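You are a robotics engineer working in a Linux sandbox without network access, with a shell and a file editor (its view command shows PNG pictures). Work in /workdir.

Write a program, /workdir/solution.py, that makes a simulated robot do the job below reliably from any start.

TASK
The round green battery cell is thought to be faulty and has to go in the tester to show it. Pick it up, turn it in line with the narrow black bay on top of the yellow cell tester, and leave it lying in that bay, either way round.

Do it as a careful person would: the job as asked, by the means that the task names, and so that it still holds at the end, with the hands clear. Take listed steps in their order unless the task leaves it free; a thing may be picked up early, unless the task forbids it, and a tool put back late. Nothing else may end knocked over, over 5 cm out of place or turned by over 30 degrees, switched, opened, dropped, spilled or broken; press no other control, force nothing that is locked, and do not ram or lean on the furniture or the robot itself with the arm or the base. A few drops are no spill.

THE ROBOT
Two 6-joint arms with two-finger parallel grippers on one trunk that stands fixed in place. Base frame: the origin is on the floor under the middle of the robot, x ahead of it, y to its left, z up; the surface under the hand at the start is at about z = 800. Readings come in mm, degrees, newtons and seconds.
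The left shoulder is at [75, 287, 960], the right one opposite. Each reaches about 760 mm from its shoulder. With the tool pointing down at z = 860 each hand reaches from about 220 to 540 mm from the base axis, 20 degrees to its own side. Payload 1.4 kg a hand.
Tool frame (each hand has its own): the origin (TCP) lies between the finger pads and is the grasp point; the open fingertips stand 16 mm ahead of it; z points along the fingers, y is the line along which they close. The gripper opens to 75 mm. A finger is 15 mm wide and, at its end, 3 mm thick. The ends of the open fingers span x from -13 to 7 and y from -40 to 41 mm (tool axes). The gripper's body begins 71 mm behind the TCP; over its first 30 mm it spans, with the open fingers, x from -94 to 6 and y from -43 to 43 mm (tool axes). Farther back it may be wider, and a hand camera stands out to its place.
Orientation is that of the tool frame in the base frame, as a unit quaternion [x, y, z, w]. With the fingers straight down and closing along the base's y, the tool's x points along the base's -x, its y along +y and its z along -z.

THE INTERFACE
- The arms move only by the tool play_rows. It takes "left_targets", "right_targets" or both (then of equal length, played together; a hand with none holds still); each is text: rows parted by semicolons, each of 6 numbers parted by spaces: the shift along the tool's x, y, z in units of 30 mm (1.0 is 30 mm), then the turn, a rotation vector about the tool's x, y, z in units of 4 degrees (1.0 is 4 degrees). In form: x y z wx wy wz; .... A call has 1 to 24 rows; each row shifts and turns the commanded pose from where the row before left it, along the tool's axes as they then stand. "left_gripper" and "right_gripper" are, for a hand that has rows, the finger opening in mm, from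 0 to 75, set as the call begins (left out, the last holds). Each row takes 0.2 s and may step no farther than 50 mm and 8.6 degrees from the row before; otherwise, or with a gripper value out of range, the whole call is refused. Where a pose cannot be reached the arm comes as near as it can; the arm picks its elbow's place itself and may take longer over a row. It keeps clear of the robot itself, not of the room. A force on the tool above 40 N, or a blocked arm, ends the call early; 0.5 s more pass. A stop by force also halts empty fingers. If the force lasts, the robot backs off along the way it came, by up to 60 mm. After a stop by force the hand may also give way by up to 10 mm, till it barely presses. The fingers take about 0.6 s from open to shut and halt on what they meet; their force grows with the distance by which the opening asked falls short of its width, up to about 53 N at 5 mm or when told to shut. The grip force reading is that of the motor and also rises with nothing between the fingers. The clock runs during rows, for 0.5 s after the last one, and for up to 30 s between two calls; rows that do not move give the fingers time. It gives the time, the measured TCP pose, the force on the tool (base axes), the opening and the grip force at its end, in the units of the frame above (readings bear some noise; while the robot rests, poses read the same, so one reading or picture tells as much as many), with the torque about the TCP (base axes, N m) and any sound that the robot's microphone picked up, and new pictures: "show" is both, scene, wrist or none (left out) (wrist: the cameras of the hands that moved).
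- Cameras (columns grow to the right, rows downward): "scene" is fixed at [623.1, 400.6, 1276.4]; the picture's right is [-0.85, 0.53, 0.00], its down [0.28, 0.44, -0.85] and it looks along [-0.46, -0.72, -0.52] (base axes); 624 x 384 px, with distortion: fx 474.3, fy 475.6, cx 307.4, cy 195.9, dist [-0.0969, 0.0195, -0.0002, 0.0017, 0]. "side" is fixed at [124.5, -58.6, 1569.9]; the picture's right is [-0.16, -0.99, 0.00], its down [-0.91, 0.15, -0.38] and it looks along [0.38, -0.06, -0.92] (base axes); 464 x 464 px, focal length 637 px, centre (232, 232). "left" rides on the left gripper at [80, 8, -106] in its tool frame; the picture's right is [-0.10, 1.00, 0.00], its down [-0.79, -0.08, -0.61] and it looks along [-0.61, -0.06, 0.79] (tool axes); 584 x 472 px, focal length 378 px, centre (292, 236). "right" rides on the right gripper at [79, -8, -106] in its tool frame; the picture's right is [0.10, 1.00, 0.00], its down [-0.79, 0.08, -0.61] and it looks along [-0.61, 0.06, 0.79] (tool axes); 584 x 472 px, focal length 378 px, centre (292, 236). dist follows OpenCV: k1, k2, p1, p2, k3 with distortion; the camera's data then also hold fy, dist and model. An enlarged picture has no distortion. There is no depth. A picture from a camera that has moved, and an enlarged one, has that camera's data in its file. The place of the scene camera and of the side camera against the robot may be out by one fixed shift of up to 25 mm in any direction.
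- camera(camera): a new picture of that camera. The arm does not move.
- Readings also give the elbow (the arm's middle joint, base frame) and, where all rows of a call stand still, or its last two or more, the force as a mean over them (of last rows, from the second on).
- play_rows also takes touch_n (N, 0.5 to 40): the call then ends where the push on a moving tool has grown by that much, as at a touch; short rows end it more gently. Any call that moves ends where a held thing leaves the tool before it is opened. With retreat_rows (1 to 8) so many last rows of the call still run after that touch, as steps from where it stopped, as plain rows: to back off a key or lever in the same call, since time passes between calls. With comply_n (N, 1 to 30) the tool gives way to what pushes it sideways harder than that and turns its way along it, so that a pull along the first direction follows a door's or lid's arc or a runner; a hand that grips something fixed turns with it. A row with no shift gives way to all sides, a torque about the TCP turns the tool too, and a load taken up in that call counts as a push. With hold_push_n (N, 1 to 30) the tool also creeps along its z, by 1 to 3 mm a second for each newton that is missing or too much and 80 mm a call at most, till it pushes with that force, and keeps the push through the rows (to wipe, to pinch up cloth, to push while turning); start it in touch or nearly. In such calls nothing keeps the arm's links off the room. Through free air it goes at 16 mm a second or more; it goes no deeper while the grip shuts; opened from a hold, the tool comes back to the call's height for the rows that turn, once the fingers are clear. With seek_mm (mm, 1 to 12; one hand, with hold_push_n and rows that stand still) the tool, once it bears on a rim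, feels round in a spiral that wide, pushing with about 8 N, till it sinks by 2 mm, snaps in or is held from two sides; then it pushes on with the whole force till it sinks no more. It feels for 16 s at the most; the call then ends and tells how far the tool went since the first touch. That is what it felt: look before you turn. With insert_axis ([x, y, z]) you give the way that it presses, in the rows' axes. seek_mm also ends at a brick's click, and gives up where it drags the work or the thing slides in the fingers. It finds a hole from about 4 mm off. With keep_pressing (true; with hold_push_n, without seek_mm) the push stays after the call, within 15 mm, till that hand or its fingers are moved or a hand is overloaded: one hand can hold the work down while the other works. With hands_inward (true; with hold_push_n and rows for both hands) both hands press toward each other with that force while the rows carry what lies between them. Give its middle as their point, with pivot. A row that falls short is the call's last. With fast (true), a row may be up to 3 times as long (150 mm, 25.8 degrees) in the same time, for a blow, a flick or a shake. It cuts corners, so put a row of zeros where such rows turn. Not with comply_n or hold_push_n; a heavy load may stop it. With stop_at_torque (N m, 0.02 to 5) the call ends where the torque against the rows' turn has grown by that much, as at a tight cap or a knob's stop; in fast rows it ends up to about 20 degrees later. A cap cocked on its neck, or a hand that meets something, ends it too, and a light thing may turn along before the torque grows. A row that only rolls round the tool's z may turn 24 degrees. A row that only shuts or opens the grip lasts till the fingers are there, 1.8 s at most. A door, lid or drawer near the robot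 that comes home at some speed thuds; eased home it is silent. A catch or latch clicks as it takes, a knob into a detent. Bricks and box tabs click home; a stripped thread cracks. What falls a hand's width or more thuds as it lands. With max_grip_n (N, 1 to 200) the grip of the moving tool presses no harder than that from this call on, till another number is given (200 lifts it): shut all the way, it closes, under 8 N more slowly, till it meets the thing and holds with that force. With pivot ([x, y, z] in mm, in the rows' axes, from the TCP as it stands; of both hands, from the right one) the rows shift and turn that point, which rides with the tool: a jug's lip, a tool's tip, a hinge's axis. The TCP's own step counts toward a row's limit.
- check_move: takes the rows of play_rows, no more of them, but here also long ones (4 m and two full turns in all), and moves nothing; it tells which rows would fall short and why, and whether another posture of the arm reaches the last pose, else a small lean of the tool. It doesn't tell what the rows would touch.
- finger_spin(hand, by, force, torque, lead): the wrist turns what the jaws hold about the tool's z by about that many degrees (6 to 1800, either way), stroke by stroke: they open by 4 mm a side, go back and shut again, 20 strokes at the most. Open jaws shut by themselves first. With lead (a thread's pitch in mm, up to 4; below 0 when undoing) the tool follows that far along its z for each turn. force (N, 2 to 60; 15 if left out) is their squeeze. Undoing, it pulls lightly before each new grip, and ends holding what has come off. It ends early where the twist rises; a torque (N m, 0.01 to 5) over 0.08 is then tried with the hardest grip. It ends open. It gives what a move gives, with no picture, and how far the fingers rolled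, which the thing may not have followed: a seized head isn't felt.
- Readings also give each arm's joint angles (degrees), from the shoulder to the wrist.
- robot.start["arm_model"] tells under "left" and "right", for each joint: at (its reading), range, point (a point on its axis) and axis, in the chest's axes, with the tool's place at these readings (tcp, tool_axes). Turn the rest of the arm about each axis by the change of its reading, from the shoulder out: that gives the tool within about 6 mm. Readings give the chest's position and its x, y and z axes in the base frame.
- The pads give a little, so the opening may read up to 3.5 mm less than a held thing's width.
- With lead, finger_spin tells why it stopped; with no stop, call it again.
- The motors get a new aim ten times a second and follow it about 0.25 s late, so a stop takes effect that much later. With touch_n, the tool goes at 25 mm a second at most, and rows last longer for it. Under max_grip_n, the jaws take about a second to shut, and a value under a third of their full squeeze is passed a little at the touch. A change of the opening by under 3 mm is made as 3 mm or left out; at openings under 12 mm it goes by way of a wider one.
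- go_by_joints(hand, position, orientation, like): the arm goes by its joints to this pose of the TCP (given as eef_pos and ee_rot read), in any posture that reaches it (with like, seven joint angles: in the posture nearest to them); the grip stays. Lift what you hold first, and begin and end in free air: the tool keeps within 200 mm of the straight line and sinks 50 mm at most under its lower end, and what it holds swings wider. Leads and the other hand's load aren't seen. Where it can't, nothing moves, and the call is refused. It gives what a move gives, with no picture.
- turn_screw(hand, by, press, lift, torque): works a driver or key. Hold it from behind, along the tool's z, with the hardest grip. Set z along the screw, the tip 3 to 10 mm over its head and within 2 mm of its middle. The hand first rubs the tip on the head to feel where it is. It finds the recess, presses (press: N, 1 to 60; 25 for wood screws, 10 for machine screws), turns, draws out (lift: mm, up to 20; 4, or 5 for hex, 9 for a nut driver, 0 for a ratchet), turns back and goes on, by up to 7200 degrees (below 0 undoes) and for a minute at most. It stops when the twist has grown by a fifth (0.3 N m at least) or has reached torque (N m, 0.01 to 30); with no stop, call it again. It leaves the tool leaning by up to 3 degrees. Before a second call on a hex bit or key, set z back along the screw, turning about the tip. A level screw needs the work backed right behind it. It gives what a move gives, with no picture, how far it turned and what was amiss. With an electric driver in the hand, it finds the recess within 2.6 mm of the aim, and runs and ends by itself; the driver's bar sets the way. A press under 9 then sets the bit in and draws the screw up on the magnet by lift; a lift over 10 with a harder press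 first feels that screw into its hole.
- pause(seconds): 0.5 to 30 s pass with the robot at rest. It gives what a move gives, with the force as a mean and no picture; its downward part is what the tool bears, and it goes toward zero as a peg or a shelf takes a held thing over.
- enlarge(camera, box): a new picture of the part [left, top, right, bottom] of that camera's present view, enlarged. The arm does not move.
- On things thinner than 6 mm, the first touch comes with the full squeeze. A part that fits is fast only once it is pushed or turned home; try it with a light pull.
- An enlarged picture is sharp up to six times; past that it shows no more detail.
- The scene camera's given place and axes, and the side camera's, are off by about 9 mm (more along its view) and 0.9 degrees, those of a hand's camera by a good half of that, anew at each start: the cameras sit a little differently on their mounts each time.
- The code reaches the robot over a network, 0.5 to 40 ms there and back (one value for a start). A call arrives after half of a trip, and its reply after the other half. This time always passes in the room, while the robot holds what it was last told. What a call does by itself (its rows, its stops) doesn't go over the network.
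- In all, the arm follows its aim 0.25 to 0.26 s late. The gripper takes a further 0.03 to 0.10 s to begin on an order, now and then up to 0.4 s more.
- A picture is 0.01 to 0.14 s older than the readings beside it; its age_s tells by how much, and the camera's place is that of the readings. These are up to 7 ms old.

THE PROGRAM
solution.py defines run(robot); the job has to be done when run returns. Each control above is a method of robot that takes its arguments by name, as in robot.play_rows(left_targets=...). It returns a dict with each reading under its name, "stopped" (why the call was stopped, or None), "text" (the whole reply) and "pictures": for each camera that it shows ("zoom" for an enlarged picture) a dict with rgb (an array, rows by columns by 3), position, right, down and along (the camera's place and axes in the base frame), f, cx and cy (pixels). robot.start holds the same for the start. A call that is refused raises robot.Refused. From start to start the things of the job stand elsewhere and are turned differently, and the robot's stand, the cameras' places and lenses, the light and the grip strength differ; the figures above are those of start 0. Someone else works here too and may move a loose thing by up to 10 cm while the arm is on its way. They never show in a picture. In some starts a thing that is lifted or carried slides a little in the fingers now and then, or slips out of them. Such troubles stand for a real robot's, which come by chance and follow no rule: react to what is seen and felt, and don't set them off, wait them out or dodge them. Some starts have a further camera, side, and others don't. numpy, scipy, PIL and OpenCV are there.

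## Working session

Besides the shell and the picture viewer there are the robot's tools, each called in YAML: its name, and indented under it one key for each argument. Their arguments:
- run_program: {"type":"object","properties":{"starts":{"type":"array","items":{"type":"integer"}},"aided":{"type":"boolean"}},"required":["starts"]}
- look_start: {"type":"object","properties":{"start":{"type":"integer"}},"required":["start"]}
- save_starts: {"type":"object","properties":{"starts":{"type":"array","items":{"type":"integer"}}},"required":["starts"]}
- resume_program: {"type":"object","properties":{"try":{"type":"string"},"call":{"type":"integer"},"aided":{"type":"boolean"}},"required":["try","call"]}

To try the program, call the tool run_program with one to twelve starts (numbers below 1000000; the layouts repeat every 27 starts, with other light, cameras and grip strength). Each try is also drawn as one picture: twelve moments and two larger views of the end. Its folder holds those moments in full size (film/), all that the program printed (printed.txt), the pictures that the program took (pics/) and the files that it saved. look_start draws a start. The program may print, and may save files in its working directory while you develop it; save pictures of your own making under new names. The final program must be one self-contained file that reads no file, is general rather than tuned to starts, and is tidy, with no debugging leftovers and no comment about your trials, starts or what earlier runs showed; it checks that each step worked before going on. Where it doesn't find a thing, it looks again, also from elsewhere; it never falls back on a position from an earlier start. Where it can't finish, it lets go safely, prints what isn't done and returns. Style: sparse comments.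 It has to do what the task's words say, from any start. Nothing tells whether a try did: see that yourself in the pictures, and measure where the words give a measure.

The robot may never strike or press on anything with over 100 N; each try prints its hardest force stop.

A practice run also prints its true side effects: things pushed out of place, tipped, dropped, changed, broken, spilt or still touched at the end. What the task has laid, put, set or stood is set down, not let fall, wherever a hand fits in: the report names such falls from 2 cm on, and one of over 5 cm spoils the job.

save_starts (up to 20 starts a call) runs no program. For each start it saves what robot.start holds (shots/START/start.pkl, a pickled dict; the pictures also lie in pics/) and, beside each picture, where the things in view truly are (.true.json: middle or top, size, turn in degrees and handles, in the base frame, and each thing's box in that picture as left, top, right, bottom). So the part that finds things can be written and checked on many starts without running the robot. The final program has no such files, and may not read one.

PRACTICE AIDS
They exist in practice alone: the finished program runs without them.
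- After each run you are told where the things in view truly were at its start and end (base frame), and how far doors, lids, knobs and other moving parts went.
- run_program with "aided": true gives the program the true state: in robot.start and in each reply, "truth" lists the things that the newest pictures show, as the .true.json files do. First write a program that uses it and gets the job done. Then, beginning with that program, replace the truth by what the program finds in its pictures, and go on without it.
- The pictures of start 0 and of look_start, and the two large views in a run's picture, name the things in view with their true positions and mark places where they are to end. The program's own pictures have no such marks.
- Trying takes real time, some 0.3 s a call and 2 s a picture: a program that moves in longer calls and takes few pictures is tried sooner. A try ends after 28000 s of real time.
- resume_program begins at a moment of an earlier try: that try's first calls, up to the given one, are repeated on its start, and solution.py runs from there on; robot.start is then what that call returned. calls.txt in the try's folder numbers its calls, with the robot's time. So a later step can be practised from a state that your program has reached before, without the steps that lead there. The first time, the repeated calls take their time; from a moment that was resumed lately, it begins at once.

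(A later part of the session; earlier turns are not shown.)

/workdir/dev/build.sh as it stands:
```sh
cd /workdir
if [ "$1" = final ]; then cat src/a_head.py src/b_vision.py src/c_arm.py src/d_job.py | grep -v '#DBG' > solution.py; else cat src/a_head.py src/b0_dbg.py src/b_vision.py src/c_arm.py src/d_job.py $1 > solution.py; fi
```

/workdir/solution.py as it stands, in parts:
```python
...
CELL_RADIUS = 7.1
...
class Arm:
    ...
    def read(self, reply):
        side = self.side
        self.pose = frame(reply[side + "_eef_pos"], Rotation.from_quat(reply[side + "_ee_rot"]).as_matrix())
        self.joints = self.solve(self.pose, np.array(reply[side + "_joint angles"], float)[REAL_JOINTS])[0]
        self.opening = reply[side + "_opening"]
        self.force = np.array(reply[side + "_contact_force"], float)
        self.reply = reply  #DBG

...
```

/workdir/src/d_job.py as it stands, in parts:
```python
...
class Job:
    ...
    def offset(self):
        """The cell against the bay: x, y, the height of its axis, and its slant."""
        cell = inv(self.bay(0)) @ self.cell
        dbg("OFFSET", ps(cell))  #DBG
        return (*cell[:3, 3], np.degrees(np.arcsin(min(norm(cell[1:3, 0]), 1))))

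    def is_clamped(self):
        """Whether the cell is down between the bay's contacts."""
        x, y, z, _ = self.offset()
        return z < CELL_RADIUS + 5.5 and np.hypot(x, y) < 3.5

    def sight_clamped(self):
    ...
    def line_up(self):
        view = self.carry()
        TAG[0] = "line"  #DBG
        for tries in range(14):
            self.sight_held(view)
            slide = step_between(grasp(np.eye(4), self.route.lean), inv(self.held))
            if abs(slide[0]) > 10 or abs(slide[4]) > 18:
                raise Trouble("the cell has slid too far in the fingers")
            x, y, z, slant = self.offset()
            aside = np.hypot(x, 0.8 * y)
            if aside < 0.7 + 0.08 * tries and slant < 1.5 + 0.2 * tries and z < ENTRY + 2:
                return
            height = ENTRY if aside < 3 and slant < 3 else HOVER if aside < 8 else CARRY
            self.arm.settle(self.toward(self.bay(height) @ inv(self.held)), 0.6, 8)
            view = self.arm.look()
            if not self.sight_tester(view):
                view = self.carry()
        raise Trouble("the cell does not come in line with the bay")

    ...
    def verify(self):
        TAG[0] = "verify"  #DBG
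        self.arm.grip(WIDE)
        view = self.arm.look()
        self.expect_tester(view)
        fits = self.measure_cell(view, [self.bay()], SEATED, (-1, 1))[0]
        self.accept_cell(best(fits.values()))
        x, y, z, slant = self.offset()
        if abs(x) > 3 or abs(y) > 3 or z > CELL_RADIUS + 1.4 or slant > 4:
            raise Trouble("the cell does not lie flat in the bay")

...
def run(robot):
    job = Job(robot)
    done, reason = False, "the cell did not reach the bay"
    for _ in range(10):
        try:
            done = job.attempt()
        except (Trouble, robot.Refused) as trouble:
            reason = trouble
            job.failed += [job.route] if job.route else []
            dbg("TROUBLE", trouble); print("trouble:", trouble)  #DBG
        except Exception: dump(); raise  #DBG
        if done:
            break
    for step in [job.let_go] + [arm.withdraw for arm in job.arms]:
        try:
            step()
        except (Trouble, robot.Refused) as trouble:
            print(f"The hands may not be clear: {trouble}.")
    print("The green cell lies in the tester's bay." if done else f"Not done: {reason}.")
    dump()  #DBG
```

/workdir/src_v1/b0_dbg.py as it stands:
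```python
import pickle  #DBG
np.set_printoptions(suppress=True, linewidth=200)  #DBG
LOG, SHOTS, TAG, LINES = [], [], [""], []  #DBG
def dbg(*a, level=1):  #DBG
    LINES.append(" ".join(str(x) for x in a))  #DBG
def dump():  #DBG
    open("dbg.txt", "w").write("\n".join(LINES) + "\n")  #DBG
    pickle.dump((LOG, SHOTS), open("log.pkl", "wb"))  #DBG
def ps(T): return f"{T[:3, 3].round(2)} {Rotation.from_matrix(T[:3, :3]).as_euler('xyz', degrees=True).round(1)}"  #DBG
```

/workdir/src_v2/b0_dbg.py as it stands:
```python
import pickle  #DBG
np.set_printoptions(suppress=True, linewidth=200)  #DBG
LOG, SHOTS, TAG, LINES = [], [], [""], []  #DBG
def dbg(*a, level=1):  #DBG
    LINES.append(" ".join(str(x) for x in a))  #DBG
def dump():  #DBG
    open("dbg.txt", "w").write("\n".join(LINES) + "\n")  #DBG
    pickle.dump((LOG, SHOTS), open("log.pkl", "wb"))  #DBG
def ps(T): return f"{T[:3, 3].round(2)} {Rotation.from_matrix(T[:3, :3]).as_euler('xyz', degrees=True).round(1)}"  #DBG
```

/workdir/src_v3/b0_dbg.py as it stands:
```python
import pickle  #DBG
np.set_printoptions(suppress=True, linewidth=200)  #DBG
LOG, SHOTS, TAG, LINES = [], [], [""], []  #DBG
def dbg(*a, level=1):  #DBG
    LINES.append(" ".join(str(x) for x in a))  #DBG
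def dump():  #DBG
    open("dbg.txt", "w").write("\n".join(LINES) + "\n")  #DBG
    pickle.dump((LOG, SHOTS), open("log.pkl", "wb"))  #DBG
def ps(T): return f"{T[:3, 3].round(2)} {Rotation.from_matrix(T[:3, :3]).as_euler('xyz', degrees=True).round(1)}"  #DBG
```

run_program:
  starts: [109,110,112,113,115,120,128]

```text
start 109: the program ran to its end; ended at 109 s after 110 calls; force stops 0; side effects: none; picture: runs/028_start109/film.png
truly, at the start (base frame, mm): rechargeable cell middle [383.0, -97.0, 807.0], turned -110.0 degrees; tester bay top [441.0, 34.0, 822.0], turned 0.0 degrees; rechargeable cell middle [321.0, -200.0, 807.0], turned -90.0 degrees; tester spring contact middle [416.0, 34.0, 829.0], slid to -0.0 (shut 0.0, open 4.0); cell tester middle [441.0, 10.0, 817.0], turned 0.0 degrees; load test button middle [468.0, -10.0, 825.0], slid to -0.0 (shut 0.0, open 3.0); parts scale tare button middle [539.0, 155.0, 819.0], slid to -0.0 (shut 0.0, open 2.0); direction pad middle [577.0, -198.0, 806.0], turned -90.0 degrees; compartment divider middle [589.0, -243.0, 821.0], turned -90.0 degrees; direction pad middle [594.0, -224.0, 806.0], turned -65.0 degrees; flex film bag middle [609.0, -268.0, 841.0], its own corners [[584.0, -231.0, 842.0], [588.0, -308.0, 837.0], [627.0, -298.0, 842.0], [636.0, -234.0, 841.0]], 100% lying open; parts scale middle [625.0, 210.0, 809.0], turned -90.0 degrees; flex film bag middle [616.0, -277.0, 840.0], its own corners [[581.0, -226.0, 841.0], [584.0, -323.0, 835.0], [648.0, -326.0, 841.0], [651.0, -233.0, 837.0]], 100% lying open; compartment divider middle [589.0, -359.0, 821.0], turned -90.0 degrees; organiser lid middle [637.0, -303.0, 849.0], turned to -0.0 degrees (shut 0.0, open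 185.0); battery cover middle [634.0, -251.0, 805.0], turned -91.0 degrees
truly, at the end (base frame, mm): rechargeable cell middle [441.0, 34.0, 829.0], turned -180.0 degrees; tester bay top [440.0, 34.0, 822.0], turned 0.0 degrees; tester spring contact middle [414.0, 34.0, 829.0], slid to 1.4 (shut 0.0, open 4.0); cell tester middle [441.0, 10.0, 817.0], turned 0.0 degrees; load test button middle [468.0, -10.0, 825.0], slid to -0.0 (shut 0.0, open 3.0); parts scale tare button middle [539.0, 155.0, 819.0], slid to -0.0 (shut 0.0, open 2.0); rechargeable cell middle [321.0, -200.0, 807.0], turned -90.0 degrees; parts scale middle [625.0, 210.0, 809.0], turned -90.0 degrees; direction pad middle [577.0, -198.0, 806.0], turned -90.0 degrees; direction pad middle [594.0, -224.0, 806.0], turned -65.0 degrees; compartment divider middle [589.0, -243.0, 821.0], turned -90.0 degrees; flex film bag middle [609.0, -268.0, 841.0], its own corners [[584.0, -231.0, 842.0], [588.0, -308.0, 837.0], [627.0, -298.0, 842.0], [636.0, -234.0, 841.0]], 100% lying open; flex film bag middle [616.0, -277.0, 840.0], its own corners [[581.0, -226.0, 841.0], [584.0, -323.0, 835.0], [648.0, -326.0, 841.0], [651.0, -233.0, 837.0]], 100% lying open; battery cover middle [634.0, -251.0, 805.0], turned -91.0 degrees; battery pack middle [652.0, -240.0, 805.0], turned -89.0 degrees; parts dish middle [610.0, 410.0, 821.0], turned -90.0 degrees
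truly, parts that move: tester spring contact slides from 0 (shut) to 4 (open) mm: -0 at the start, -0 to 1.7 on the way, 1.4 at the end; load test button slides from 0 (shut) to 3 (open) mm: -0 at the start, -0 to -0 on the way, -0 at the end; parts scale tare button slides from 0 (shut) to 2 (open) mm: -0 at the start, -0 to -0 on the way, -0 at the end; organiser lid turns from 0 (shut) to 185 (open) degrees: -0 at the start, -0 to -0 on the way, -0 at the end
MODE slide
slide 7.9 -13 0.4
The green cell lies in the tester's bay.

start 110: the program ran to its end; ended at 101 s after 106 calls; force stops 0; side effects: none; picture: runs/028_start110/film.png
truly, at the start (base frame, mm): rechargeable cell middle [317.0, -117.0, 807.0], turned -8.0 degrees; tester bay top [459.0, -2.0, 822.0], turned 0.0 degrees; rechargeable cell middle [340.0, -236.0, 807.0], turned -90.0 degrees; tester spring contact middle [435.0, -2.0, 829.0], slid to -0.0 (shut 0.0, open 4.0); cell tester middle [460.0, -26.0, 817.0], turned 0.0 degrees; load test button middle [487.0, -46.0, 825.0], slid to -0.0 (shut 0.0, open 3.0); direction pad middle [527.0, -148.0, 806.0], turned -90.0 degrees; compartment divider middle [539.0, -193.0, 821.0], turned -90.0 degrees; parts scale tare button middle [489.0, 205.0, 819.0], slid to -0.0 (shut 0.0, open 2.0); flex film bag middle [559.0, -218.0, 841.0], its own corners [[534.0, -181.0, 842.0], [538.0, -258.0, 837.0], [577.0, -248.0, 842.0], [586.0, -184.0, 841.0]], 100% lying open; direction pad middle [544.0, -174.0, 806.0], turned -65.0 degrees; flex film bag middle [566.0, -227.0, 840.0], its own corners [[531.0, -176.0, 841.0], [534.0, -273.0, 835.0], [598.0, -276.0, 841.0], [602.0, -183.0, 837.0]], 100% lying open; compartment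 divider middle [539.0, -309.0, 821.0], turned -90.0 degrees; organiser lid middle [587.0, -253.0, 849.0], turned to -0.0 degrees (shut 0.0, open 185.0); round four-way contact pad middle [548.0, -293.0, 803.0], turned -90.0 degrees; battery cover middle [584.0, -201.0, 805.0], turned -91.0 degrees
truly, at the end (base frame, mm): rechargeable cell middle [460.0, -2.0, 829.0], turned 0.0 degrees; tester bay top [459.0, -2.0, 822.0], turned 0.0 degrees; tester spring contact middle [433.0, -2.0, 829.0], slid to 1.4 (shut 0.0, open 4.0); cell tester middle [460.0, -26.0, 817.0], turned 0.0 degrees; load test button middle [487.0, -46.0, 825.0], slid to -0.0 (shut 0.0, open 3.0); rechargeable cell middle [340.0, -236.0, 807.0], turned -90.0 degrees; direction pad middle [527.0, -148.0, 806.0], turned -90.0 degrees; direction pad middle [544.0, -174.0, 806.0], turned -65.0 degrees; parts scale tare button middle [489.0, 205.0, 819.0], slid to -0.0 (shut 0.0, open 2.0); compartment divider middle [539.0, -193.0, 821.0], turned -90.0 degrees; flex film bag middle [559.0, -218.0, 841.0], its own corners [[534.0, -181.0, 842.0], [538.0, -258.0, 837.0], [577.0, -248.0, 842.0], [586.0, -184.0, 841.0]], 100% lying open; flex film bag middle [566.0, -227.0, 840.0], its own corners [[531.0, -176.0, 841.0], [534.0, -273.0, 835.0], [598.0, -276.0, 841.0], [602.0, -183.0, 837.0]], 100% lying open; battery cover middle [584.0, -201.0, 805.0], turned -91.0 degrees; battery pack middle [602.0, -190.0, 805.0], turned -89.0 degrees; light guide middle [611.0, -212.0, 808.0], turned -90.0 degrees; mini screwdriver middle [637.0, -197.0, 805.0], turned -90.0 degrees
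truly, parts that move: tester spring contact slides from 0 (shut) to 4 (open) mm: -0 at the start, -0 to 1.5 on the way, 1.4 at the end; load test button slides from 0 (shut) to 3 (open) mm: -0 at the start, -0 to -0 on the way, -0 at the end; parts scale tare button slides from 0 (shut) to 2 (open) mm: -0 at the start, -0 to -0 on the way, -0 at the end; organiser lid turns from 0 (shut) to 185 (open) degrees: -0 at the start, -0 to -0 on the way, -0 at the end; controller direction pad slides from 0 (shut) to 2 (open) mm: -0 at the start, -0 to -0 on the way, -0 at the end
MODE slide
slide 7.0 0 -0.1
The green cell lies in the tester's bay.

start 112: the program ran to its end; ended at 101 s after 96 calls; force stops 0; side effects: none; picture: runs/028_start112/film.png
truly, at the start (base frame, mm): rechargeable cell middle [401.0, -71.0, 807.0], turned 123.0 degrees; tester bay top [509.0, -35.0, 822.0], turned 0.0 degrees; rechargeable cell middle [390.0, -269.0, 807.0], turned -90.0 degrees; tester spring contact middle [485.0, -35.0, 829.0], slid to -0.0 (shut 0.0, open 4.0); cell tester middle [510.0, -59.0, 817.0], turned 0.0 degrees; load test button middle [537.0, -79.0, 825.0], slid to -0.0 (shut 0.0, open 3.0); direction pad middle [577.0, -148.0, 806.0], turned -90.0 degrees; compartment divider middle [589.0, -193.0, 821.0], turned -90.0 degrees; direction pad middle [594.0, -174.0, 806.0], turned -65.0 degrees; flex film bag middle [609.0, -218.0, 841.0], its own corners [[584.0, -181.0, 842.0], [588.0, -258.0, 837.0], [627.0, -248.0, 842.0], [636.0, -184.0, 841.0]], 100% lying open; parts scale tare button middle [539.0, 205.0, 819.0], slid to -0.0 (shut 0.0, open 2.0); flex film bag middle [616.0, -227.0, 840.0], its own corners [[581.0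, -176.0, 841.0], [584.0, -273.0, 835.0], [648.0, -276.0, 841.0], [652.0, -183.0, 837.0]], 100% lying open; compartment divider middle [589.0, -309.0, 821.0], turned -90.0 degrees; organiser lid middle [637.0, -253.0, 849.0], turned to -0.0 degrees (shut 0.0, open 185.0); round four-way contact pad middle [598.0, -293.0, 803.0], turned -90.0 degrees; battery cover middle [634.0, -201.0, 805.0], turned -91.0 degrees
truly, at the end (base frame, mm): rechargeable cell middle [511.0, -33.0, 829.0], turned 0.0 degrees; tester bay top [510.0, -35.0, 822.0], turned 0.0 degrees; tester spring contact middle [484.0, -35.0, 829.0], slid to 1.4 (shut 0.0, open 4.0); cell tester middle [510.0, -59.0, 817.0], turned 0.0 degrees; load test button middle [537.0, -79.0, 825.0], slid to -0.0 (shut 0.0, open 3.0); direction pad middle [577.0, -148.0, 806.0], turned -90.0 degrees; direction pad middle [594.0, -174.0, 806.0], turned -65.0 degrees; compartment divider middle [589.0, -193.0, 821.0], turned -90.0 degrees; flex film bag middle [609.0, -218.0, 841.0], its own corners [[584.0, -181.0, 842.0], [588.0, -258.0, 837.0], [627.0, -248.0, 842.0], [636.0, -184.0, 841.0]], 100% lying open; flex film bag middle [616.0, -227.0, 840.0], its own corners [[581.0, -176.0, 841.0], [584.0, -273.0, 835.0], [648.0, -276.0, 841.0], [652.0, -183.0, 837.0]], 100% lying open; battery cover middle [634.0, -201.0, 805.0], turned -91.0 degrees; battery pack middle [652.0, -190.0, 805.0], turned -89.0 degrees; light guide middle [661.0, -212.0, 808.0], turned -90.0 degrees; parts scale tare button middle [539.0, 205.0, 819.0], slid to -0.0 (shut 0.0, open 2.0); organiser lid middle [637.0, -253.0, 849.0], turned to -0.0 degrees (shut 0.0, open 185.0); pry tool middle [663.0, -205.0, 803.0], turned -90.0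 degrees
truly, parts that move: tester spring contact slides from 0 (shut) to 4 (open) mm: -0 at the start, -0 to 1.4 on the way, 1.4 at the end; load test button slides from 0 (shut) to 3 (open) mm: -0 at the start, -0 to -0 on the way, -0 at the end; parts scale tare button slides from 0 (shut) to 2 (open) mm: -0 at the start, -0 to -0 on the way, -0 at the end; organiser lid turns from 0 (shut) to 185 (open) degrees: -0 at the start, -0 to -0 on the way, -0 at the end
MODE slide
slide 8.3 -11 -0.9
The green cell lies in the tester's bay.

start 113: the program ran to its end; ended at 95 s after 97 calls; force stops 0; side effects: none; picture: runs/028_start113/film.png
truly, at the start (base frame, mm): rechargeable cell middle [365.0, -100.0, 807.0], turned -177.0 degrees; tester bay top [459.0, -40.0, 822.0], turned 0.0 degrees; rechargeable cell middle [340.0, -274.0, 807.0], turned -90.0 degrees; tester spring contact middle [435.0, -40.0, 829.0], slid to -0.0 (shut 0.0, open 4.0); cell tester middle [460.0, -64.0, 817.0], turned 0.0 degrees; load test button middle [487.0, -84.0, 825.0], slid to -0.0 (shut 0.0, open 3.0); compartment divider middle [539.0, -193.0, 821.0], turned -90.0 degrees; direction pad middle [527.0, -148.0, 806.0], turned -90.0 degrees; flex film bag middle [559.0, -218.0, 841.0], its own corners [[534.0, -181.0, 842.0], [538.0, -258.0, 837.0], [577.0, -248.0, 842.0], [586.0, -184.0, 841.0]], 100% lying open; direction pad middle [544.0, -174.0, 806.0], turned -65.0 degrees; parts scale tare button middle [489.0, 205.0, 819.0], slid to -0.0 (shut 0.0, open 2.0); flex film bag middle [566.0, -227.0, 840.0], its own corners [[531.0, -176.0, 841.0], [534.0, -273.0, 835.0], [598.0, -276.0, 841.0], [602.0, -183.0, 837.0]], 100% lying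 open; compartment divider middle [539.0, -309.0, 821.0], turned -90.0 degrees; organiser lid middle [587.0, -253.0, 849.0], turned to -0.0 degrees (shut 0.0, open 185.0); round four-way contact pad middle [548.0, -293.0, 803.0], turned -90.0 degrees; large two-key contact pad middle [533.0, -338.0, 806.0], turned -90.0 degrees
truly, at the end (base frame, mm): rechargeable cell middle [460.0, -39.0, 829.0], turned -180.0 degrees; tester bay top [459.0, -40.0, 822.0], turned 1.0 degrees; tester spring contact middle [433.0, -41.0, 829.0], slid to 1.4 (shut 0.0, open 4.0); load test button middle [487.0, -84.0, 825.0], slid to -0.0 (shut 0.0, open 3.0); cell tester middle [460.0, -64.0, 817.0], turned 1.0 degrees; direction pad middle [527.0, -148.0, 806.0], turned -90.0 degrees; direction pad middle [544.0, -174.0, 806.0], turned -65.0 degrees; compartment divider middle [539.0, -193.0, 821.0], turned -90.0 degrees; flex film bag middle [559.0, -218.0, 841.0], its own corners [[534.0, -181.0, 842.0], [538.0, -258.0, 837.0], [577.0, -248.0, 842.0], [586.0, -184.0, 841.0]], 100% lying open; flex film bag middle [566.0, -227.0, 840.0], its own corners [[531.0, -176.0, 841.0], [534.0, -273.0, 835.0], [598.0, -276.0, 841.0], [602.0, -183.0, 837.0]], 100% lying open; battery cover middle [584.0, -201.0, 805.0], turned -91.0 degrees; battery pack middle [602.0, -190.0, 805.0], turned -89.0 degrees; light guide middle [611.0, -212.0, 808.0], turned -90.0 degrees; organiser lid middle [587.0, -253.0, 849.0], turned to -0.0 degrees (shut 0.0, open 185.0); pry tool middle [613.0, -205.0, 803.0], turned -90.0 degrees; mini screwdriver middle [637.0, -197.0, 805.0], turned -90.0 degrees
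truly, parts that move: tester spring contact slides from 0 (shut) to 4 (open) mm: -0 at the start, -0 to 1.4 on the way, 1.4 at the end; load test button slides from 0 (shut) to 3 (open) mm: -0 at the start, -0 to -0 on the way, -0 at the end; parts scale tare button slides from 0 (shut) to 2 (open) mm: -0 at the start, -0 to -0 on the way, -0 at the end; organiser lid turns from 0 (shut) to 185 (open) degrees: -0 at the start, -0 to -0 on the way, -0 at the end; controller direction pad slides from 0 (shut) to 2 (open) mm: -0 at the start, -0 to -0 on the way, -0 at the end
MODE slide
slide -4.3 -10 -1.4
The green cell lies in the tester's bay.

start 115: the program ran to its end; ended at 87 s after 86 calls; force stops 0; side effects: none; picture: runs/028_start115/film.png
truly, at the start (base frame, mm): rechargeable cell middle [265.0, -156.0, 807.0], turned -51.0 degrees; tester bay top [338.0, 34.0, 822.0], turned 0.0 degrees; tester spring contact middle [313.0, 34.0, 829.0], slid to -0.0 (shut 0.0, open 4.0); cell tester middle [338.0, 10.0, 817.0], turned 0.0 degrees; rechargeable cell middle [218.0, -200.0, 807.0], turned -90.0 degrees; load test button middle [365.0, -10.0, 825.0], slid to -0.0 (shut 0.0, open 3.0); parts scale tare button middle [489.0, 155.0, 819.0], slid to -0.0 (shut 0.0, open 2.0); direction pad middle [527.0, -198.0, 806.0], turned -90.0 degrees; compartment divider middle [539.0, -243.0, 821.0], turned -90.0 degrees; direction pad middle [544.0, -224.0, 806.0], turned -65.0 degrees; flex film bag middle [559.0, -268.0, 841.0], its own corners [[534.0, -231.0, 842.0], [538.0, -308.0, 837.0], [577.0, -298.0, 842.0], [586.0, -234.0, 841.0]], 100% lying open; flex film bag middle [566.0, -277.0, 840.0], its own corners [[531.0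, -226.0, 841.0], [534.0, -323.0, 835.0], [598.0, -326.0, 841.0], [601.0, -233.0, 837.0]], 100% lying open; compartment divider middle [539.0, -359.0, 821.0], turned -90.0 degrees; organiser lid middle [587.0, -303.0, 849.0], turned to -0.0 degrees (shut 0.0, open 185.0); battery cover middle [584.0, -251.0, 805.0], turned -91.0 degrees; battery pack middle [602.0, -240.0, 805.0], turned -89.0 degrees
truly, at the end (base frame, mm): rechargeable cell middle [338.0, 36.0, 829.0], turned 0.0 degrees; tester bay top [337.0, 33.0, 822.0], turned 0.0 degrees; tester spring contact middle [311.0, 33.0, 829.0], slid to 1.4 (shut 0.0, open 4.0); load test button middle [364.0, -11.0, 825.0], slid to -0.0 (shut 0.0, open 3.0); cell tester middle [337.0, 9.0, 817.0], turned 0.0 degrees; parts scale tare button middle [489.0, 155.0, 819.0], slid to -0.0 (shut 0.0, open 2.0); rechargeable cell middle [218.0, -200.0, 807.0], turned -90.0 degrees; parts scale middle [575.0, 210.0, 809.0], turned -90.0 degrees; direction pad middle [527.0, -198.0, 806.0], turned -90.0 degrees; parts dish middle [560.0, 410.0, 821.0], turned -90.0 degrees; direction pad middle [544.0, -224.0, 806.0], turned -65.0 degrees; compartment divider middle [539.0, -243.0, 821.0], turned -90.0 degrees; flex film bag middle [559.0, -268.0, 841.0], its own corners [[534.0, -231.0, 842.0], [538.0, -308.0, 837.0], [577.0, -298.0, 842.0], [586.0, -234.0, 841.0]], 100% lying open; flex film bag middle [566.0, -277.0, 840.0], its own corners [[531.0, -226.0, 841.0], [534.0, -323.0, 835.0], [598.0, -326.0, 841.0], [601.0, -233.0, 837.0]], 100% lying open; battery cover middle [584.0, -251.0, 805.0], turned -91.0 degrees; organiser lid middle [587.0, -303.0, 849.0], turned to -0.0 degrees (shut 0.0, open 185.0)
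truly, parts that move: tester spring contact slides from 0 (shut) to 4 (open) mm: -0 at the start, -0 to 1.4 on the way, 1.4 at the end; load test button slides from 0 (shut) to 3 (open) mm: -0 at the start, -0 to -0 on the way, -0 at the end; parts scale tare button slides from 0 (shut) to 2 (open) mm: -0 at the start, -0 to -0 on the way, -0 at the end; organiser lid turns from 0 (shut) to 185 (open) degrees: -0 at the start, -0 to -0 on the way, -0 at the end
MODE slide
slide 4.8 -5 0.7
The green cell lies in the tester's bay.

start 120: the program ran to its end; ended at 78 s after 80 calls; force stops 0; side effects: none; picture: runs/028_start120/film.png
truly, at the start (base frame, mm): rechargeable cell middle [281.0, 74.0, 807.0], turned 108.0 degrees; tester bay top [381.0, 84.0, 822.0], turned 0.0 degrees; rechargeable cell middle [261.0, -150.0, 807.0], turned -90.0 degrees; tester spring contact middle [356.0, 84.0, 829.0], slid to -0.0 (shut 0.0, open 4.0); load test button middle [408.0, 40.0, 825.0], slid to -0.0 (shut 0.0, open 3.0); cell tester middle [381.0, 60.0, 817.0], turned 0.0 degrees; parts scale tare button middle [489.0, 205.0, 819.0], slid to -0.0 (shut 0.0, open 2.0); parts scale middle [575.0, 260.0, 809.0], turned -90.0 degrees; direction pad middle [527.0, -148.0, 806.0], turned -90.0 degrees; compartment divider middle [539.0, -193.0, 821.0], turned -90.0 degrees; direction pad middle [544.0, -174.0, 806.0], turned -65.0 degrees; flex film bag middle [559.0, -218.0, 841.0], its own corners [[534.0, -181.0, 842.0], [538.0, -258.0, 837.0], [577.0, -248.0, 842.0], [586.0, -184.0, 841.0]], 100% lying open; parts dish middle [560.0, 460.0, 821.0], turned -90.0 degrees; flex film bag middle [566.0, -227.0, 840.0], its own corners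 [[531.0, -176.0, 841.0], [534.0, -273.0, 835.0], [598.0, -276.0, 841.0], [602.0, -183.0, 837.0]], 100% lying open; battery cover middle [584.0, -201.0, 805.0], turned -91.0 degrees; organiser lid middle [587.0, -253.0, 849.0], turned to -0.0 degrees (shut 0.0, open 185.0)
truly, at the end (base frame, mm): rechargeable cell middle [382.0, 84.0, 829.0], turned 180.0 degrees; tester bay top [381.0, 84.0, 822.0], turned 0.0 degrees; tester spring contact middle [354.0, 84.0, 829.0], slid to 1.4 (shut 0.0, open 4.0); load test button middle [408.0, 40.0, 825.0], slid to -0.0 (shut 0.0, open 3.0); cell tester middle [381.0, 60.0, 817.0], turned 0.0 degrees; parts scale tare button middle [489.0, 205.0, 819.0], slid to -0.0 (shut 0.0, open 2.0); rechargeable cell middle [261.0, -150.0, 807.0], turned -90.0 degrees; parts scale middle [575.0, 260.0, 809.0], turned -90.0 degrees; direction pad middle [527.0, -148.0, 806.0], turned -90.0 degrees; compartment divider middle [539.0, -309.0, 821.0], turned -90.0 degrees; large two-key contact pad middle [533.0, -338.0, 806.0], turned -90.0 degrees; direction pad middle [544.0, -174.0, 806.0], turned -65.0 degrees; wide four-key contact pad middle [545.0, -340.0, 803.0], turned -90.0 degrees; diamond four-key contact pad middle [551.0, -347.0, 805.0], turned -90.0 degrees; round four-way contact pad middle [548.0, -293.0, 803.0], turned -90.0 degrees; compartment divider middle [539.0, -193.0, 821.0], turned -90.0 degrees
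truly, parts that move: tester spring contact slides from 0 (shut) to 4 (open) mm: -0 at the start, -0 to 1.4 on the way, 1.4 at the end; load test button slides from 0 (shut) to 3 (open) mm: -0 at the start, -0 to -0 on the way, -0 at the end; parts scale tare button slides from 0 (shut) to 2 (open) mm: -0 at the start, -0 to -0 on the way, -0 at the end; organiser lid turns from 0 (shut) to 185 (open) degrees: -0 at the start, -0 to -0 on the way, -0 at the end
MODE slide
slide -5.8 -2 -0.6
The green cell lies in the tester's bay.

start 128: the program ran to its end; ended at 122 s after 126 calls; force stops 0; side effects: none; picture: runs/028_start128/film.png
truly, at the start (base frame, mm): rechargeable cell middle [395.0, -117.0, 807.0], turned 35.0 degrees; tester bay top [534.0, 34.0, 822.0], turned 0.0 degrees; rechargeable cell middle [414.0, -200.0, 807.0], turned -90.0 degrees; parts scale tare button middle [489.0, 155.0, 819.0], slid to -0.0 (shut 0.0, open 2.0); tester spring contact middle [509.0, 34.0, 829.0], slid to -0.0 (shut 0.0, open 4.0); direction pad middle [527.0, -198.0, 806.0], turned -90.0 degrees; cell tester middle [534.0, 10.0, 817.0], turned 0.0 degrees; compartment divider middle [539.0, -243.0, 821.0], turned -90.0 degrees; direction pad middle [544.0, -224.0, 806.0], turned -65.0 degrees; flex film bag middle [559.0, -268.0, 841.0], its own corners [[534.0, -231.0, 842.0], [538.0, -308.0, 837.0], [577.0, -298.0, 842.0], [586.0, -234.0, 841.0]], 100% lying open; load test button middle [561.0, -10.0, 825.0], slid to -0.0 (shut 0.0, open 3.0); parts scale middle [575.0, 210.0, 809.0], turned -90.0 degrees; flex film bag middle [566.0, -277.0, 840.0], its own corners [[531.0, -226.0, 841.0], [534.0, -323.0, 835.0], [598.0,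 -326.0, 841.0], [601.0, -233.0, 837.0]], 100% lying open; organiser lid middle [587.0, -303.0, 849.0], turned to -0.0 degrees (shut 0.0, open 185.0); battery cover middle [584.0, -251.0, 805.0], turned -91.0 degrees; compartment divider middle [539.0, -359.0, 821.0], turned -90.0 degrees
truly, at the end (base frame, mm): rechargeable cell middle [535.0, 32.0, 829.0], turned 0.0 degrees; tester bay top [534.0, 34.0, 822.0], turned 0.0 degrees; tester spring contact middle [508.0, 34.0, 829.0], slid to 1.4 (shut 0.0, open 4.0); cell tester middle [535.0, 10.0, 817.0], turned 0.0 degrees; load test button middle [562.0, -10.0, 825.0], slid to -0.0 (shut 0.0, open 3.0); parts scale tare button middle [489.0, 155.0, 819.0], slid to -0.0 (shut 0.0, open 2.0); parts scale middle [575.0, 210.0, 809.0], turned -90.0 degrees; rechargeable cell middle [414.0, -200.0, 807.0], turned -90.0 degrees; direction pad middle [527.0, -198.0, 806.0], turned -90.0 degrees; direction pad middle [544.0, -224.0, 806.0], turned -65.0 degrees; compartment divider middle [539.0, -243.0, 821.0], turned -90.0 degrees; rechargeable cell middle [714.0, -140.0, 807.0], turned -63.0 degrees; charge button middle [778.0, 90.0, 827.0], slid to -0.0 (shut 0.0, open 3.0); battery pack middle [602.0, -240.0, 805.0], turned -89.0 degrees; flex film bag middle [559.0, -268.0, 841.0], its own corners [[534.0, -231.0, 842.0], [538.0, -308.0, 837.0], [577.0, -298.0, 842.0], [586.0, -234.0, 841.0]], 100% lying open; compartment divider middle [539.0, -359.0, 821.0], turned -90.0 degrees
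truly, parts that move: parts scale tare button slides from 0 (shut) to 2 (open) mm: -0 at the start, -0 to -0 on the way, -0 at the end; tester spring contact slides from 0 (shut) to 4 (open) mm: -0 at the start, -0 to 1.5 on the way, 1.4 at the end; load test button slides from 0 (shut) to 3 (open) mm: -0 at the start, -0 to -0 on the way, -0 at the end; organiser lid turns from 0 (shut) to 185 (open) degrees: -0 at the start, -0 to -0 on the way, -0 at the end; charge button slides from 0 (shut) to 3 (open) mm: -0 at the start, -0 to -0 on the way, -0 at the end
MODE slide
slide -5.1 -14 0.9
The green cell lies in the tester's bay.
```

```bash
cd /workdir && python dev/sum.py 028 | cut -c1-200; sed -i 's/^    mode = .*/    mode = "nocell" if robot.start["left_eef_pos"][1] > 200 else "guard"/' /tmp/rare.py && sh dev/build.sh /tmp/rare.py
```

```text
start109 Tr(10,0,) > 15,0, dcell 5 picks 3 line 6 slide [0.9 1.2 0.3] Tmin 0.96 tilt 0.8 Cmin 0.76 plus -1.17 end [2.4, -0.2, 6.26] tips 2 presses 3
start110 Tl(10,0,) > 15,0, dcell 24 picks 6 line 3 slide [0.2 0.5 0.7] Tmin 0.89 tilt 3.7 Cmin 0.84 plus 2.41 end [-0.62, -0.27, 6.43] tips 2 presses 2
start112 Tr(20,0,) > 20,0, dcell 5 picks 4 line 4 slide [0.5 0.8 0.4] Tmin 0.98 tilt 5.6 Cmin 0.76 plus 1.63 end [-0.61, 1.83, 6.6] tips 1 presses 2
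start113 Tr(5,0,) > 10,0, dcell 15 picks 3 line 4 slide [0.9 1.2 0.2] Tmin 0.97 tilt 4.1 Cmin 0.84 plus -1.2 end [1.12, 1.28, 6.15] tips 1 presses 2
start115 Tr(0,0,) > 0,0, dcell 11 picks 3 line 3 slide [0.2 0.2 0.1] Tmin 0.96 tilt 0.2 Cmin 0.76 plus 1.2 end [-0.56, 2.14, 6.3] tips 2 presses 2
start120 Tl(0,0,) > 0,0, dcell 2 picks 3 line 4 slide [0.6 0.8 0.5] Tmin 0.95 tilt 0.9 Cmin 0.71 plus -1.2 end [1.03, 0.39, 5.95] tips 1 presses 2
start128 Tl(20,-10,) > 25,-10, dcell 10 picks 7 line 4 slide [0.3 0.6 0.3] Tmin 0.90 tilt 1.5 Cmin 0.82 plus 2.93 end [0.53, -2.09, 6.64] tips 1 presses 2
```

run_program:
  starts: [110,113,120]

```text
start 110: the program ran to its end; ended at 221 s after 226 calls; force stops 0; side effects: none; picture: runs/029_start110/film.png
truly, at the start (base frame, mm): rechargeable cell middle [317.0, -117.0, 807.0], turned -8.0 degrees; tester bay top [459.0, -2.0, 822.0], turned 0.0 degrees; rechargeable cell middle [340.0, -236.0, 807.0], turned -90.0 degrees; tester spring contact middle [435.0, -2.0, 829.0], slid to -0.0 (shut 0.0, open 4.0); cell tester middle [460.0, -26.0, 817.0], turned 0.0 degrees; load test button middle [487.0, -46.0, 825.0], slid to -0.0 (shut 0.0, open 3.0); direction pad middle [527.0, -148.0, 806.0], turned -90.0 degrees; compartment divider middle [539.0, -193.0, 821.0], turned -90.0 degrees; parts scale tare button middle [489.0, 205.0, 819.0], slid to -0.0 (shut 0.0, open 2.0); flex film bag middle [559.0, -218.0, 841.0], its own corners [[534.0, -181.0, 842.0], [538.0, -258.0, 837.0], [577.0, -248.0, 842.0], [586.0, -184.0, 841.0]], 100% lying open; direction pad middle [544.0, -174.0, 806.0], turned -65.0 degrees; flex film bag middle [566.0, -227.0, 840.0], its own corners [[531.0, -176.0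, 841.0], [534.0, -273.0, 835.0], [598.0, -276.0, 841.0], [602.0, -183.0, 837.0]], 100% lying open; compartment divider middle [539.0, -309.0, 821.0], turned -90.0 degrees; organiser lid middle [587.0, -253.0, 849.0], turned to -0.0 degrees (shut 0.0, open 185.0); round four-way contact pad middle [548.0, -293.0, 803.0], turned -90.0 degrees; battery cover middle [584.0, -201.0, 805.0], turned -91.0 degrees
truly, at the end (base frame, mm): rechargeable cell middle [463.0, 2.0, 829.0], turned -1.0 degrees; tester bay top [462.0, 0.0, 822.0], turned -1.0 degrees; tester spring contact middle [436.0, 0.0, 829.0], slid to 1.4 (shut 0.0, open 4.0); cell tester middle [463.0, -24.0, 817.0], turned -1.0 degrees; load test button middle [489.0, -45.0, 825.0], slid to -0.0 (shut 0.0, open 3.0); rechargeable cell middle [340.0, -236.0, 807.0], turned -90.0 degrees; direction pad middle [527.0, -148.0, 806.0], turned -90.0 degrees; direction pad middle [544.0, -174.0, 806.0], turned -65.0 degrees; parts scale tare button middle [489.0, 205.0, 819.0], slid to -0.0 (shut 0.0, open 2.0); compartment divider middle [539.0, -193.0, 821.0], turned -90.0 degrees; flex film bag middle [559.0, -218.0, 841.0], its own corners [[534.0, -181.0, 842.0], [538.0, -258.0, 837.0], [577.0, -248.0, 842.0], [586.0, -184.0, 841.0]], 100% lying open; flex film bag middle [566.0, -227.0, 840.0], its own corners [[531.0, -176.0, 841.0], [534.0, -273.0, 835.0], [598.0, -276.0, 841.0], [602.0, -183.0, 837.0]], 100% lying open; battery cover middle [584.0, -201.0, 805.0], turned -91.0 degrees; battery pack middle [602.0, -190.0, 805.0], turned -89.0 degrees; light guide middle [611.0, -212.0, 808.0], turned -90.0 degrees; pry tool middle [613.0, -205.0, 803.0], turned -90.0 degrees
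truly, parts that move: tester spring contact slides from 0 (shut) to 4 (open) mm: -0 at the start, -0 to 1.5 on the way, 1.4 at the end; load test button slides from 0 (shut) to 3 (open) mm: -0 at the start, -0 to -0 on the way, -0 at the end; parts scale tare button slides from 0 (shut) to 2 (open) mm: -0 at the start, -0 to -0 on the way, -0 at the end; organiser lid turns from 0 (shut) to 185 (open) degrees: -0 at the start, -0 to -0 on the way, -0 at the end; controller direction pad slides from 0 (shut) to 2 (open) mm: -0 at the start, -0 to -0 on the way, -0 at the end
MODE guard
trouble: injected
trouble: the tester comes up with the cell
The green cell lies in the tester's bay.

start 113: the program ran to its end; ended at 156 s after 154 calls; force stops 0; side effects: none; picture: runs/029_start113/film.png
truly, at the start (base frame, mm): rechargeable cell middle [365.0, -100.0, 807.0], turned -177.0 degrees; tester bay top [459.0, -40.0, 822.0], turned 0.0 degrees; rechargeable cell middle [340.0, -274.0, 807.0], turned -90.0 degrees; tester spring contact middle [435.0, -40.0, 829.0], slid to -0.0 (shut 0.0, open 4.0); cell tester middle [460.0, -64.0, 817.0], turned 0.0 degrees; load test button middle [487.0, -84.0, 825.0], slid to -0.0 (shut 0.0, open 3.0); compartment divider middle [539.0, -193.0, 821.0], turned -90.0 degrees; direction pad middle [527.0, -148.0, 806.0], turned -90.0 degrees; flex film bag middle [559.0, -218.0, 841.0], its own corners [[534.0, -181.0, 842.0], [538.0, -258.0, 837.0], [577.0, -248.0, 842.0], [586.0, -184.0, 841.0]], 100% lying open; direction pad middle [544.0, -174.0, 806.0], turned -65.0 degrees; parts scale tare button middle [489.0, 205.0, 819.0], slid to -0.0 (shut 0.0, open 2.0); flex film bag middle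 [566.0, -227.0, 840.0], its own corners [[531.0, -176.0, 841.0], [534.0, -273.0, 835.0], [598.0, -276.0, 841.0], [602.0, -183.0, 837.0]], 100% lying open; compartment divider middle [539.0, -309.0, 821.0], turned -90.0 degrees; organiser lid middle [587.0, -253.0, 849.0], turned to -0.0 degrees (shut 0.0, open 185.0); round four-way contact pad middle [548.0, -293.0, 803.0], turned -90.0 degrees; large two-key contact pad middle [533.0, -338.0, 806.0], turned -90.0 degrees
truly, at the end (base frame, mm): rechargeable cell middle [460.0, -40.0, 829.0], turned -179.0 degrees; tester bay top [459.0, -42.0, 822.0], turned 1.0 degrees; tester spring contact middle [433.0, -43.0, 829.0], slid to 1.4 (shut 0.0, open 4.0); cell tester middle [460.0, -66.0, 817.0], turned 1.0 degrees; load test button middle [488.0, -86.0, 825.0], slid to -0.0 (shut 0.0, open 3.0); direction pad middle [527.0, -148.0, 806.0], turned -90.0 degrees; direction pad middle [544.0, -174.0, 806.0], turned -65.0 degrees; compartment divider middle [539.0, -193.0, 821.0], turned -90.0 degrees; flex film bag middle [559.0, -218.0, 841.0], its own corners [[534.0, -181.0, 842.0], [538.0, -258.0, 837.0], [577.0, -248.0, 842.0], [586.0, -184.0, 841.0]], 100% lying open; flex film bag middle [566.0, -227.0, 840.0], its own corners [[531.0, -176.0, 841.0], [534.0, -273.0, 835.0], [598.0, -276.0, 841.0], [602.0, -183.0, 837.0]], 100% lying open; battery cover middle [584.0, -201.0, 805.0], turned -91.0 degrees; battery pack middle [602.0, -190.0, 805.0], turned -89.0 degrees; light guide middle [611.0, -212.0, 808.0], turned -90.0 degrees; organiser lid middle [587.0, -253.0, 849.0], turned to -0.0 degrees (shut 0.0, open 185.0); pry tool middle [613.0, -205.0, 803.0], turned -90.0 degrees; mini screwdriver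 middle [637.0, -197.0, 805.0], turned -90.0 degrees
truly, parts that move: tester spring contact slides from 0 (shut) to 4 (open) mm: -0 at the start, -0 to 1.5 on the way, 1.4 at the end; load test button slides from 0 (shut) to 3 (open) mm: -0 at the start, -0 to -0 on the way, -0 at the end; parts scale tare button slides from 0 (shut) to 2 (open) mm: -0 at the start, -0 to -0 on the way, -0 at the end; organiser lid turns from 0 (shut) to 185 (open) degrees: -0 at the start, -0 to -0 on the way, -0 at the end; controller direction pad slides from 0 (shut) to 2 (open) mm: -0 at the start, -0 to -0 on the way, -0 at the end
MODE guard
trouble: injected
trouble: the tester comes up with the cell
The green cell lies in the tester's bay.

start 120: the program ran to its end; ended at 65 s after 92 calls; force stops 0; side effects: none; picture: runs/029_start120/film.png
truly, at the start (base frame, mm): rechargeable cell middle [281.0, 74.0, 807.0], turned 108.0 degrees; tester bay top [381.0, 84.0, 822.0], turned 0.0 degrees; rechargeable cell middle [261.0, -150.0, 807.0], turned -90.0 degrees; tester spring contact middle [356.0, 84.0, 829.0], slid to -0.0 (shut 0.0, open 4.0); load test button middle [408.0, 40.0, 825.0], slid to -0.0 (shut 0.0, open 3.0); cell tester middle [381.0, 60.0, 817.0], turned 0.0 degrees; parts scale tare button middle [489.0, 205.0, 819.0], slid to -0.0 (shut 0.0, open 2.0); parts scale middle [575.0, 260.0, 809.0], turned -90.0 degrees; direction pad middle [527.0, -148.0, 806.0], turned -90.0 degrees; compartment divider middle [539.0, -193.0, 821.0], turned -90.0 degrees; direction pad middle [544.0, -174.0, 806.0], turned -65.0 degrees; flex film bag middle [559.0, -218.0, 841.0], its own corners [[534.0, -181.0, 842.0], [538.0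, -258.0, 837.0], [577.0, -248.0, 842.0], [586.0, -184.0, 841.0]], 100% lying open; parts dish middle [560.0, 460.0, 821.0], turned -90.0 degrees; flex film bag middle [566.0, -227.0, 840.0], its own corners [[531.0, -176.0, 841.0], [534.0, -273.0, 835.0], [598.0, -276.0, 841.0], [602.0, -183.0, 837.0]], 100% lying open; battery cover middle [584.0, -201.0, 805.0], turned -91.0 degrees; organiser lid middle [587.0, -253.0, 849.0], turned to -0.0 degrees (shut 0.0, open 185.0)
truly, at the end (base frame, mm): rechargeable cell middle [281.0, 74.0, 807.0], turned 108.0 degrees; tester bay top [381.0, 84.0, 822.0], turned 0.0 degrees; rechargeable cell middle [261.0, -150.0, 807.0], turned -90.0 degrees; tester spring contact middle [356.0, 84.0, 829.0], slid to -0.0 (shut 0.0, open 4.0); parts scale tare button middle [489.0, 205.0, 819.0], slid to -0.0 (shut 0.0, open 2.0); compartment divider middle [539.0, -309.0, 821.0], turned -90.0 degrees; large two-key contact pad middle [533.0, -338.0, 806.0], turned -90.0 degrees; wide four-key contact pad middle [545.0, -340.0, 803.0], turned -90.0 degrees; cell tester middle [381.0, 60.0, 817.0], turned 0.0 degrees; diamond four-key contact pad middle [551.0, -347.0, 805.0], turned -90.0 degrees; round four-way contact pad middle [548.0, -293.0, 803.0], turned -90.0 degrees; flex film bag middle [559.0, -218.0, 841.0], its own corners [[534.0, -181.0, 842.0], [538.0, -258.0, 837.0], [577.0, -248.0, 842.0], [586.0, -184.0, 841.0]], 100% lying open; compartment divider middle [539.0, -193.0, 821.0], turned -90.0 degrees; flex film bag middle [566.0, -227.0, 840.0], its own corners [[531.0, -176.0, 841.0], [534.0, -273.0, 835.0], [598.0, -276.0, 841.0], [602.0, -183.0, 837.0]], 100% lying open; glossy ribbed trigger middle [580.0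, -293.0, 834.0], turned -90.0 degrees; round button middle [580.0, -295.0, 825.0], turned -90.0 degrees
truly, parts that move: tester spring contact slides from 0 (shut) to 4 (open) mm: -0 at the start, -0 to -0 on the way, -0 at the end; load test button slides from 0 (shut) to 3 (open) mm: -0 at the start, -0 to -0 on the way, -0 at the end; parts scale tare button slides from 0 (shut) to 2 (open) mm: -0 at the start, -0 to -0 on the way, -0 at the end; organiser lid turns from 0 (shut) to 185 (open) degrees: -0 at the start, -0 to -0 on the way, -0 at the end
MODE nocell
trouble: the green cell is not to be seen
trouble: the green cell is not to be seen
trouble: the green cell is not to be seen
trouble: the green cell is not to be seen
trouble: the green cell is not to be seen
trouble: the green cell is not to be seen
trouble: the green cell is not to be seen
trouble: the green cell is not to be seen
trouble: the green cell is not to be seen
trouble: the green cell is not to be seen
Not done: the green cell is not to be seen.
```

```bash
cd /workdir && python - <<'E'
p='src/d_job.py'
s=open(p).read()
def rep(a,b):
    global s
    assert s.count(a)==1,a
    s=s.replace(a,b)
rep('''        x, y, z, _ = self.offset()
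        return z < CELL_RADIUS + 5.5 and np.hypot(x, y) < 3.5
''','''        x, y, z, slant = self.offset()
        return abs(x) < 4 and abs(y) < 3.5 and z < CELL_RADIUS + 5.5 and slant < 11
''')
rep('if abs(x) > 3 or abs(y) > 3 or z > CELL_RADIUS + 1.4 or slant > 4:','if abs(x) > 4 or abs(y) > 3.5 or z > CELL_RADIUS + 1.4 or slant > 4:')
rep('''    done, reason = False, "the cell did not reach the bay"
''','''    troubles = (Trouble, robot.Refused, np.linalg.LinAlgError)
    done, reason = False, "the cell did not reach the bay"
''')
rep('''        except (Trouble, robot.Refused) as trouble:
            reason = trouble
''','''        except troubles as trouble:
            reason = trouble
''')
rep('''        except (Trouble, robot.Refused) as trouble:
            print(''','''        except troubles as trouble:
            print(''')
rep('''else f"Not done: {reason}.")''','''else f"Not done: the green cell is not seated in the bay, as {reason}.")''')
open(p,'w').write(s)
E
tail -32 src/d_job.py; sh dev/build.sh final; python -m pyflakes solution.py 2>&1 | head; python -m pycodestyle --max-line-length=120 solution.py 2>&1 | head; awk 'length>120{print FILENAME": "FNR": "length}' solution.py; grep -n -i 'dbg\|debug\|TAG\|SHOTS\|LOG' solution.py; grep -n '#' solution.py | cut -c1-150
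```

```text
        if not (self.is_clamped() or (np.hypot(x, y) < 2.5 and z < ENTRY and slant < 8)):
            self.pick()
            if not final:
                self.set_down([self.route.end])
                return False
            self.insert()
        self.seat()
        self.verify()
        return True


def run(robot):
    job = Job(robot)
    troubles = (Trouble, robot.Refused, np.linalg.LinAlgError)
    done, reason = False, "the cell did not reach the bay"
    for _ in range(10):
        try:
            done = job.attempt()
        except troubles as trouble:
            reason = trouble
            job.failed += [job.route] if job.route else []
            dbg("TROUBLE", trouble); print("trouble:", trouble)  #DBG
        except Exception: dump(); raise  #DBG
        if done:
            break
    for step in [job.let_go] + [arm.withdraw for arm in job.arms]:
        try:
            step()
        except troubles as trouble:
            print(f"The hands may not be clear: {trouble}.")
    print("The green cell lies in the tester's bay." if done else f"Not done: the green cell is not seated in the bay, as {reason}.")
    dump()  #DBG
python3.13: No module named pyflakes
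python3.13: No module named pycodestyle
solution.py: 1144: 133
203:    plan = cv2.morphologyEx(plan.astype(np.uint8), cv2.MORPH_CLOSE, np.ones((3, 3), np.uint8))
219:        misfit = np.array([np.log(length / 49) / 0.25, np.log(width / 14) / 0.4, max(0, 0.95 - filled) / 0.15])
639:        for stage, way in ((60.0, np.array([0, 0, 1.0])), (height, -self.pose[:3, 2])):
640:            rise = self.floor + stage - self.pose[2, 3]
19:# Tester frame: origin in the middle of the yellow top, x along the bay.
20:# Parts are (low corner, high corner, edge radius).
24:    ((-35.87, -29.8, 0.14), (7.79, -10.17, 0.15), 0.0),  # display
25:    ((-34.05, 12.09, 0), (30.04, 15.07, 4.94), 1.45),  # rails
27:    ((-34.05, 15.0, 0), (-30.9, 33.2, 12), 1.45),  # end walls
31:    ((-32, 19, 0), (-22, 29, 14.4), 0.0),  # spring contact
32:    ((24.5, 19, 0), (27, 29, 12), 0.0),  # fixed contact
33:    ((19, -28, 0), (35, -12, 5), 0.0),  # button
37:# Cell frame: origin in the middle, x along the axis.
45:# Outline of a finger in the tool frame; y counts outward from its inner face.
49:TIP_CORNER = np.array([6.4, 0.0, 15.0])  # lowest when the tool leans
52:WIDE, STRADDLE, LOOSE = 75.0, 27.0, 22.0  # finger openings
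53:BITE = 3.5  # how far the fingertips reach below the cell's axis
54:CARRY, HOVER, ENTRY = 29.0, 24.0, 20.5  # heights of the cell's axis over the tester
61:# Geometry
126:# Vision
128:Fit = collections.namedtuple("Fit", "pose share count")  # share and count of the outline's points that fit
149:        # Blur mixes light, not grey values, so edges are sought in fields nearer to light.
151:        # Green counts against the green near by, so that the cell keeps its edges in the hand's shadow.
469:# Arms
472:SLACK = np.array([0.12, 0.42, 0.25, 0.05, 0.25, 0.25])  # how far friction lets each joint trail
491:        self.floor = TABLE  # the table's height as this arm reads it
587:        # The wrist joints jerk on tiny turns, so the arm joints stand in for them.
686:# The job
688:# How far a cell may be from a guess (shift, turn): lying loose, in the fingers, in the bay, unmoved.
742:        self.failed = []  # routes that led to trouble
743:        self.tester = self.cell = None  # None while their place is not known
744:        self.held = None  # the cell's pose in the tool frame
745:        self.plus = 0.0  # its sign tells at which end of the cell's x the cap is, its size how surely
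747:    # Finding things
808:        # The flat end may stand out from the sleeve or from what is behind it, so both outlines are tried.
840:        # Mirror images in the contacts can spoil a fit, so a poor one counts only where the cell has clearly moved.
871:    # Planning
893:            # A hand that leans far carries its camera low over what stands behind the cell.
920:        # If none is open, the least bad one still leads to a closer look.
924:    # Steps
961:        # On the tester the fingertips stay above its rails and its button.
```

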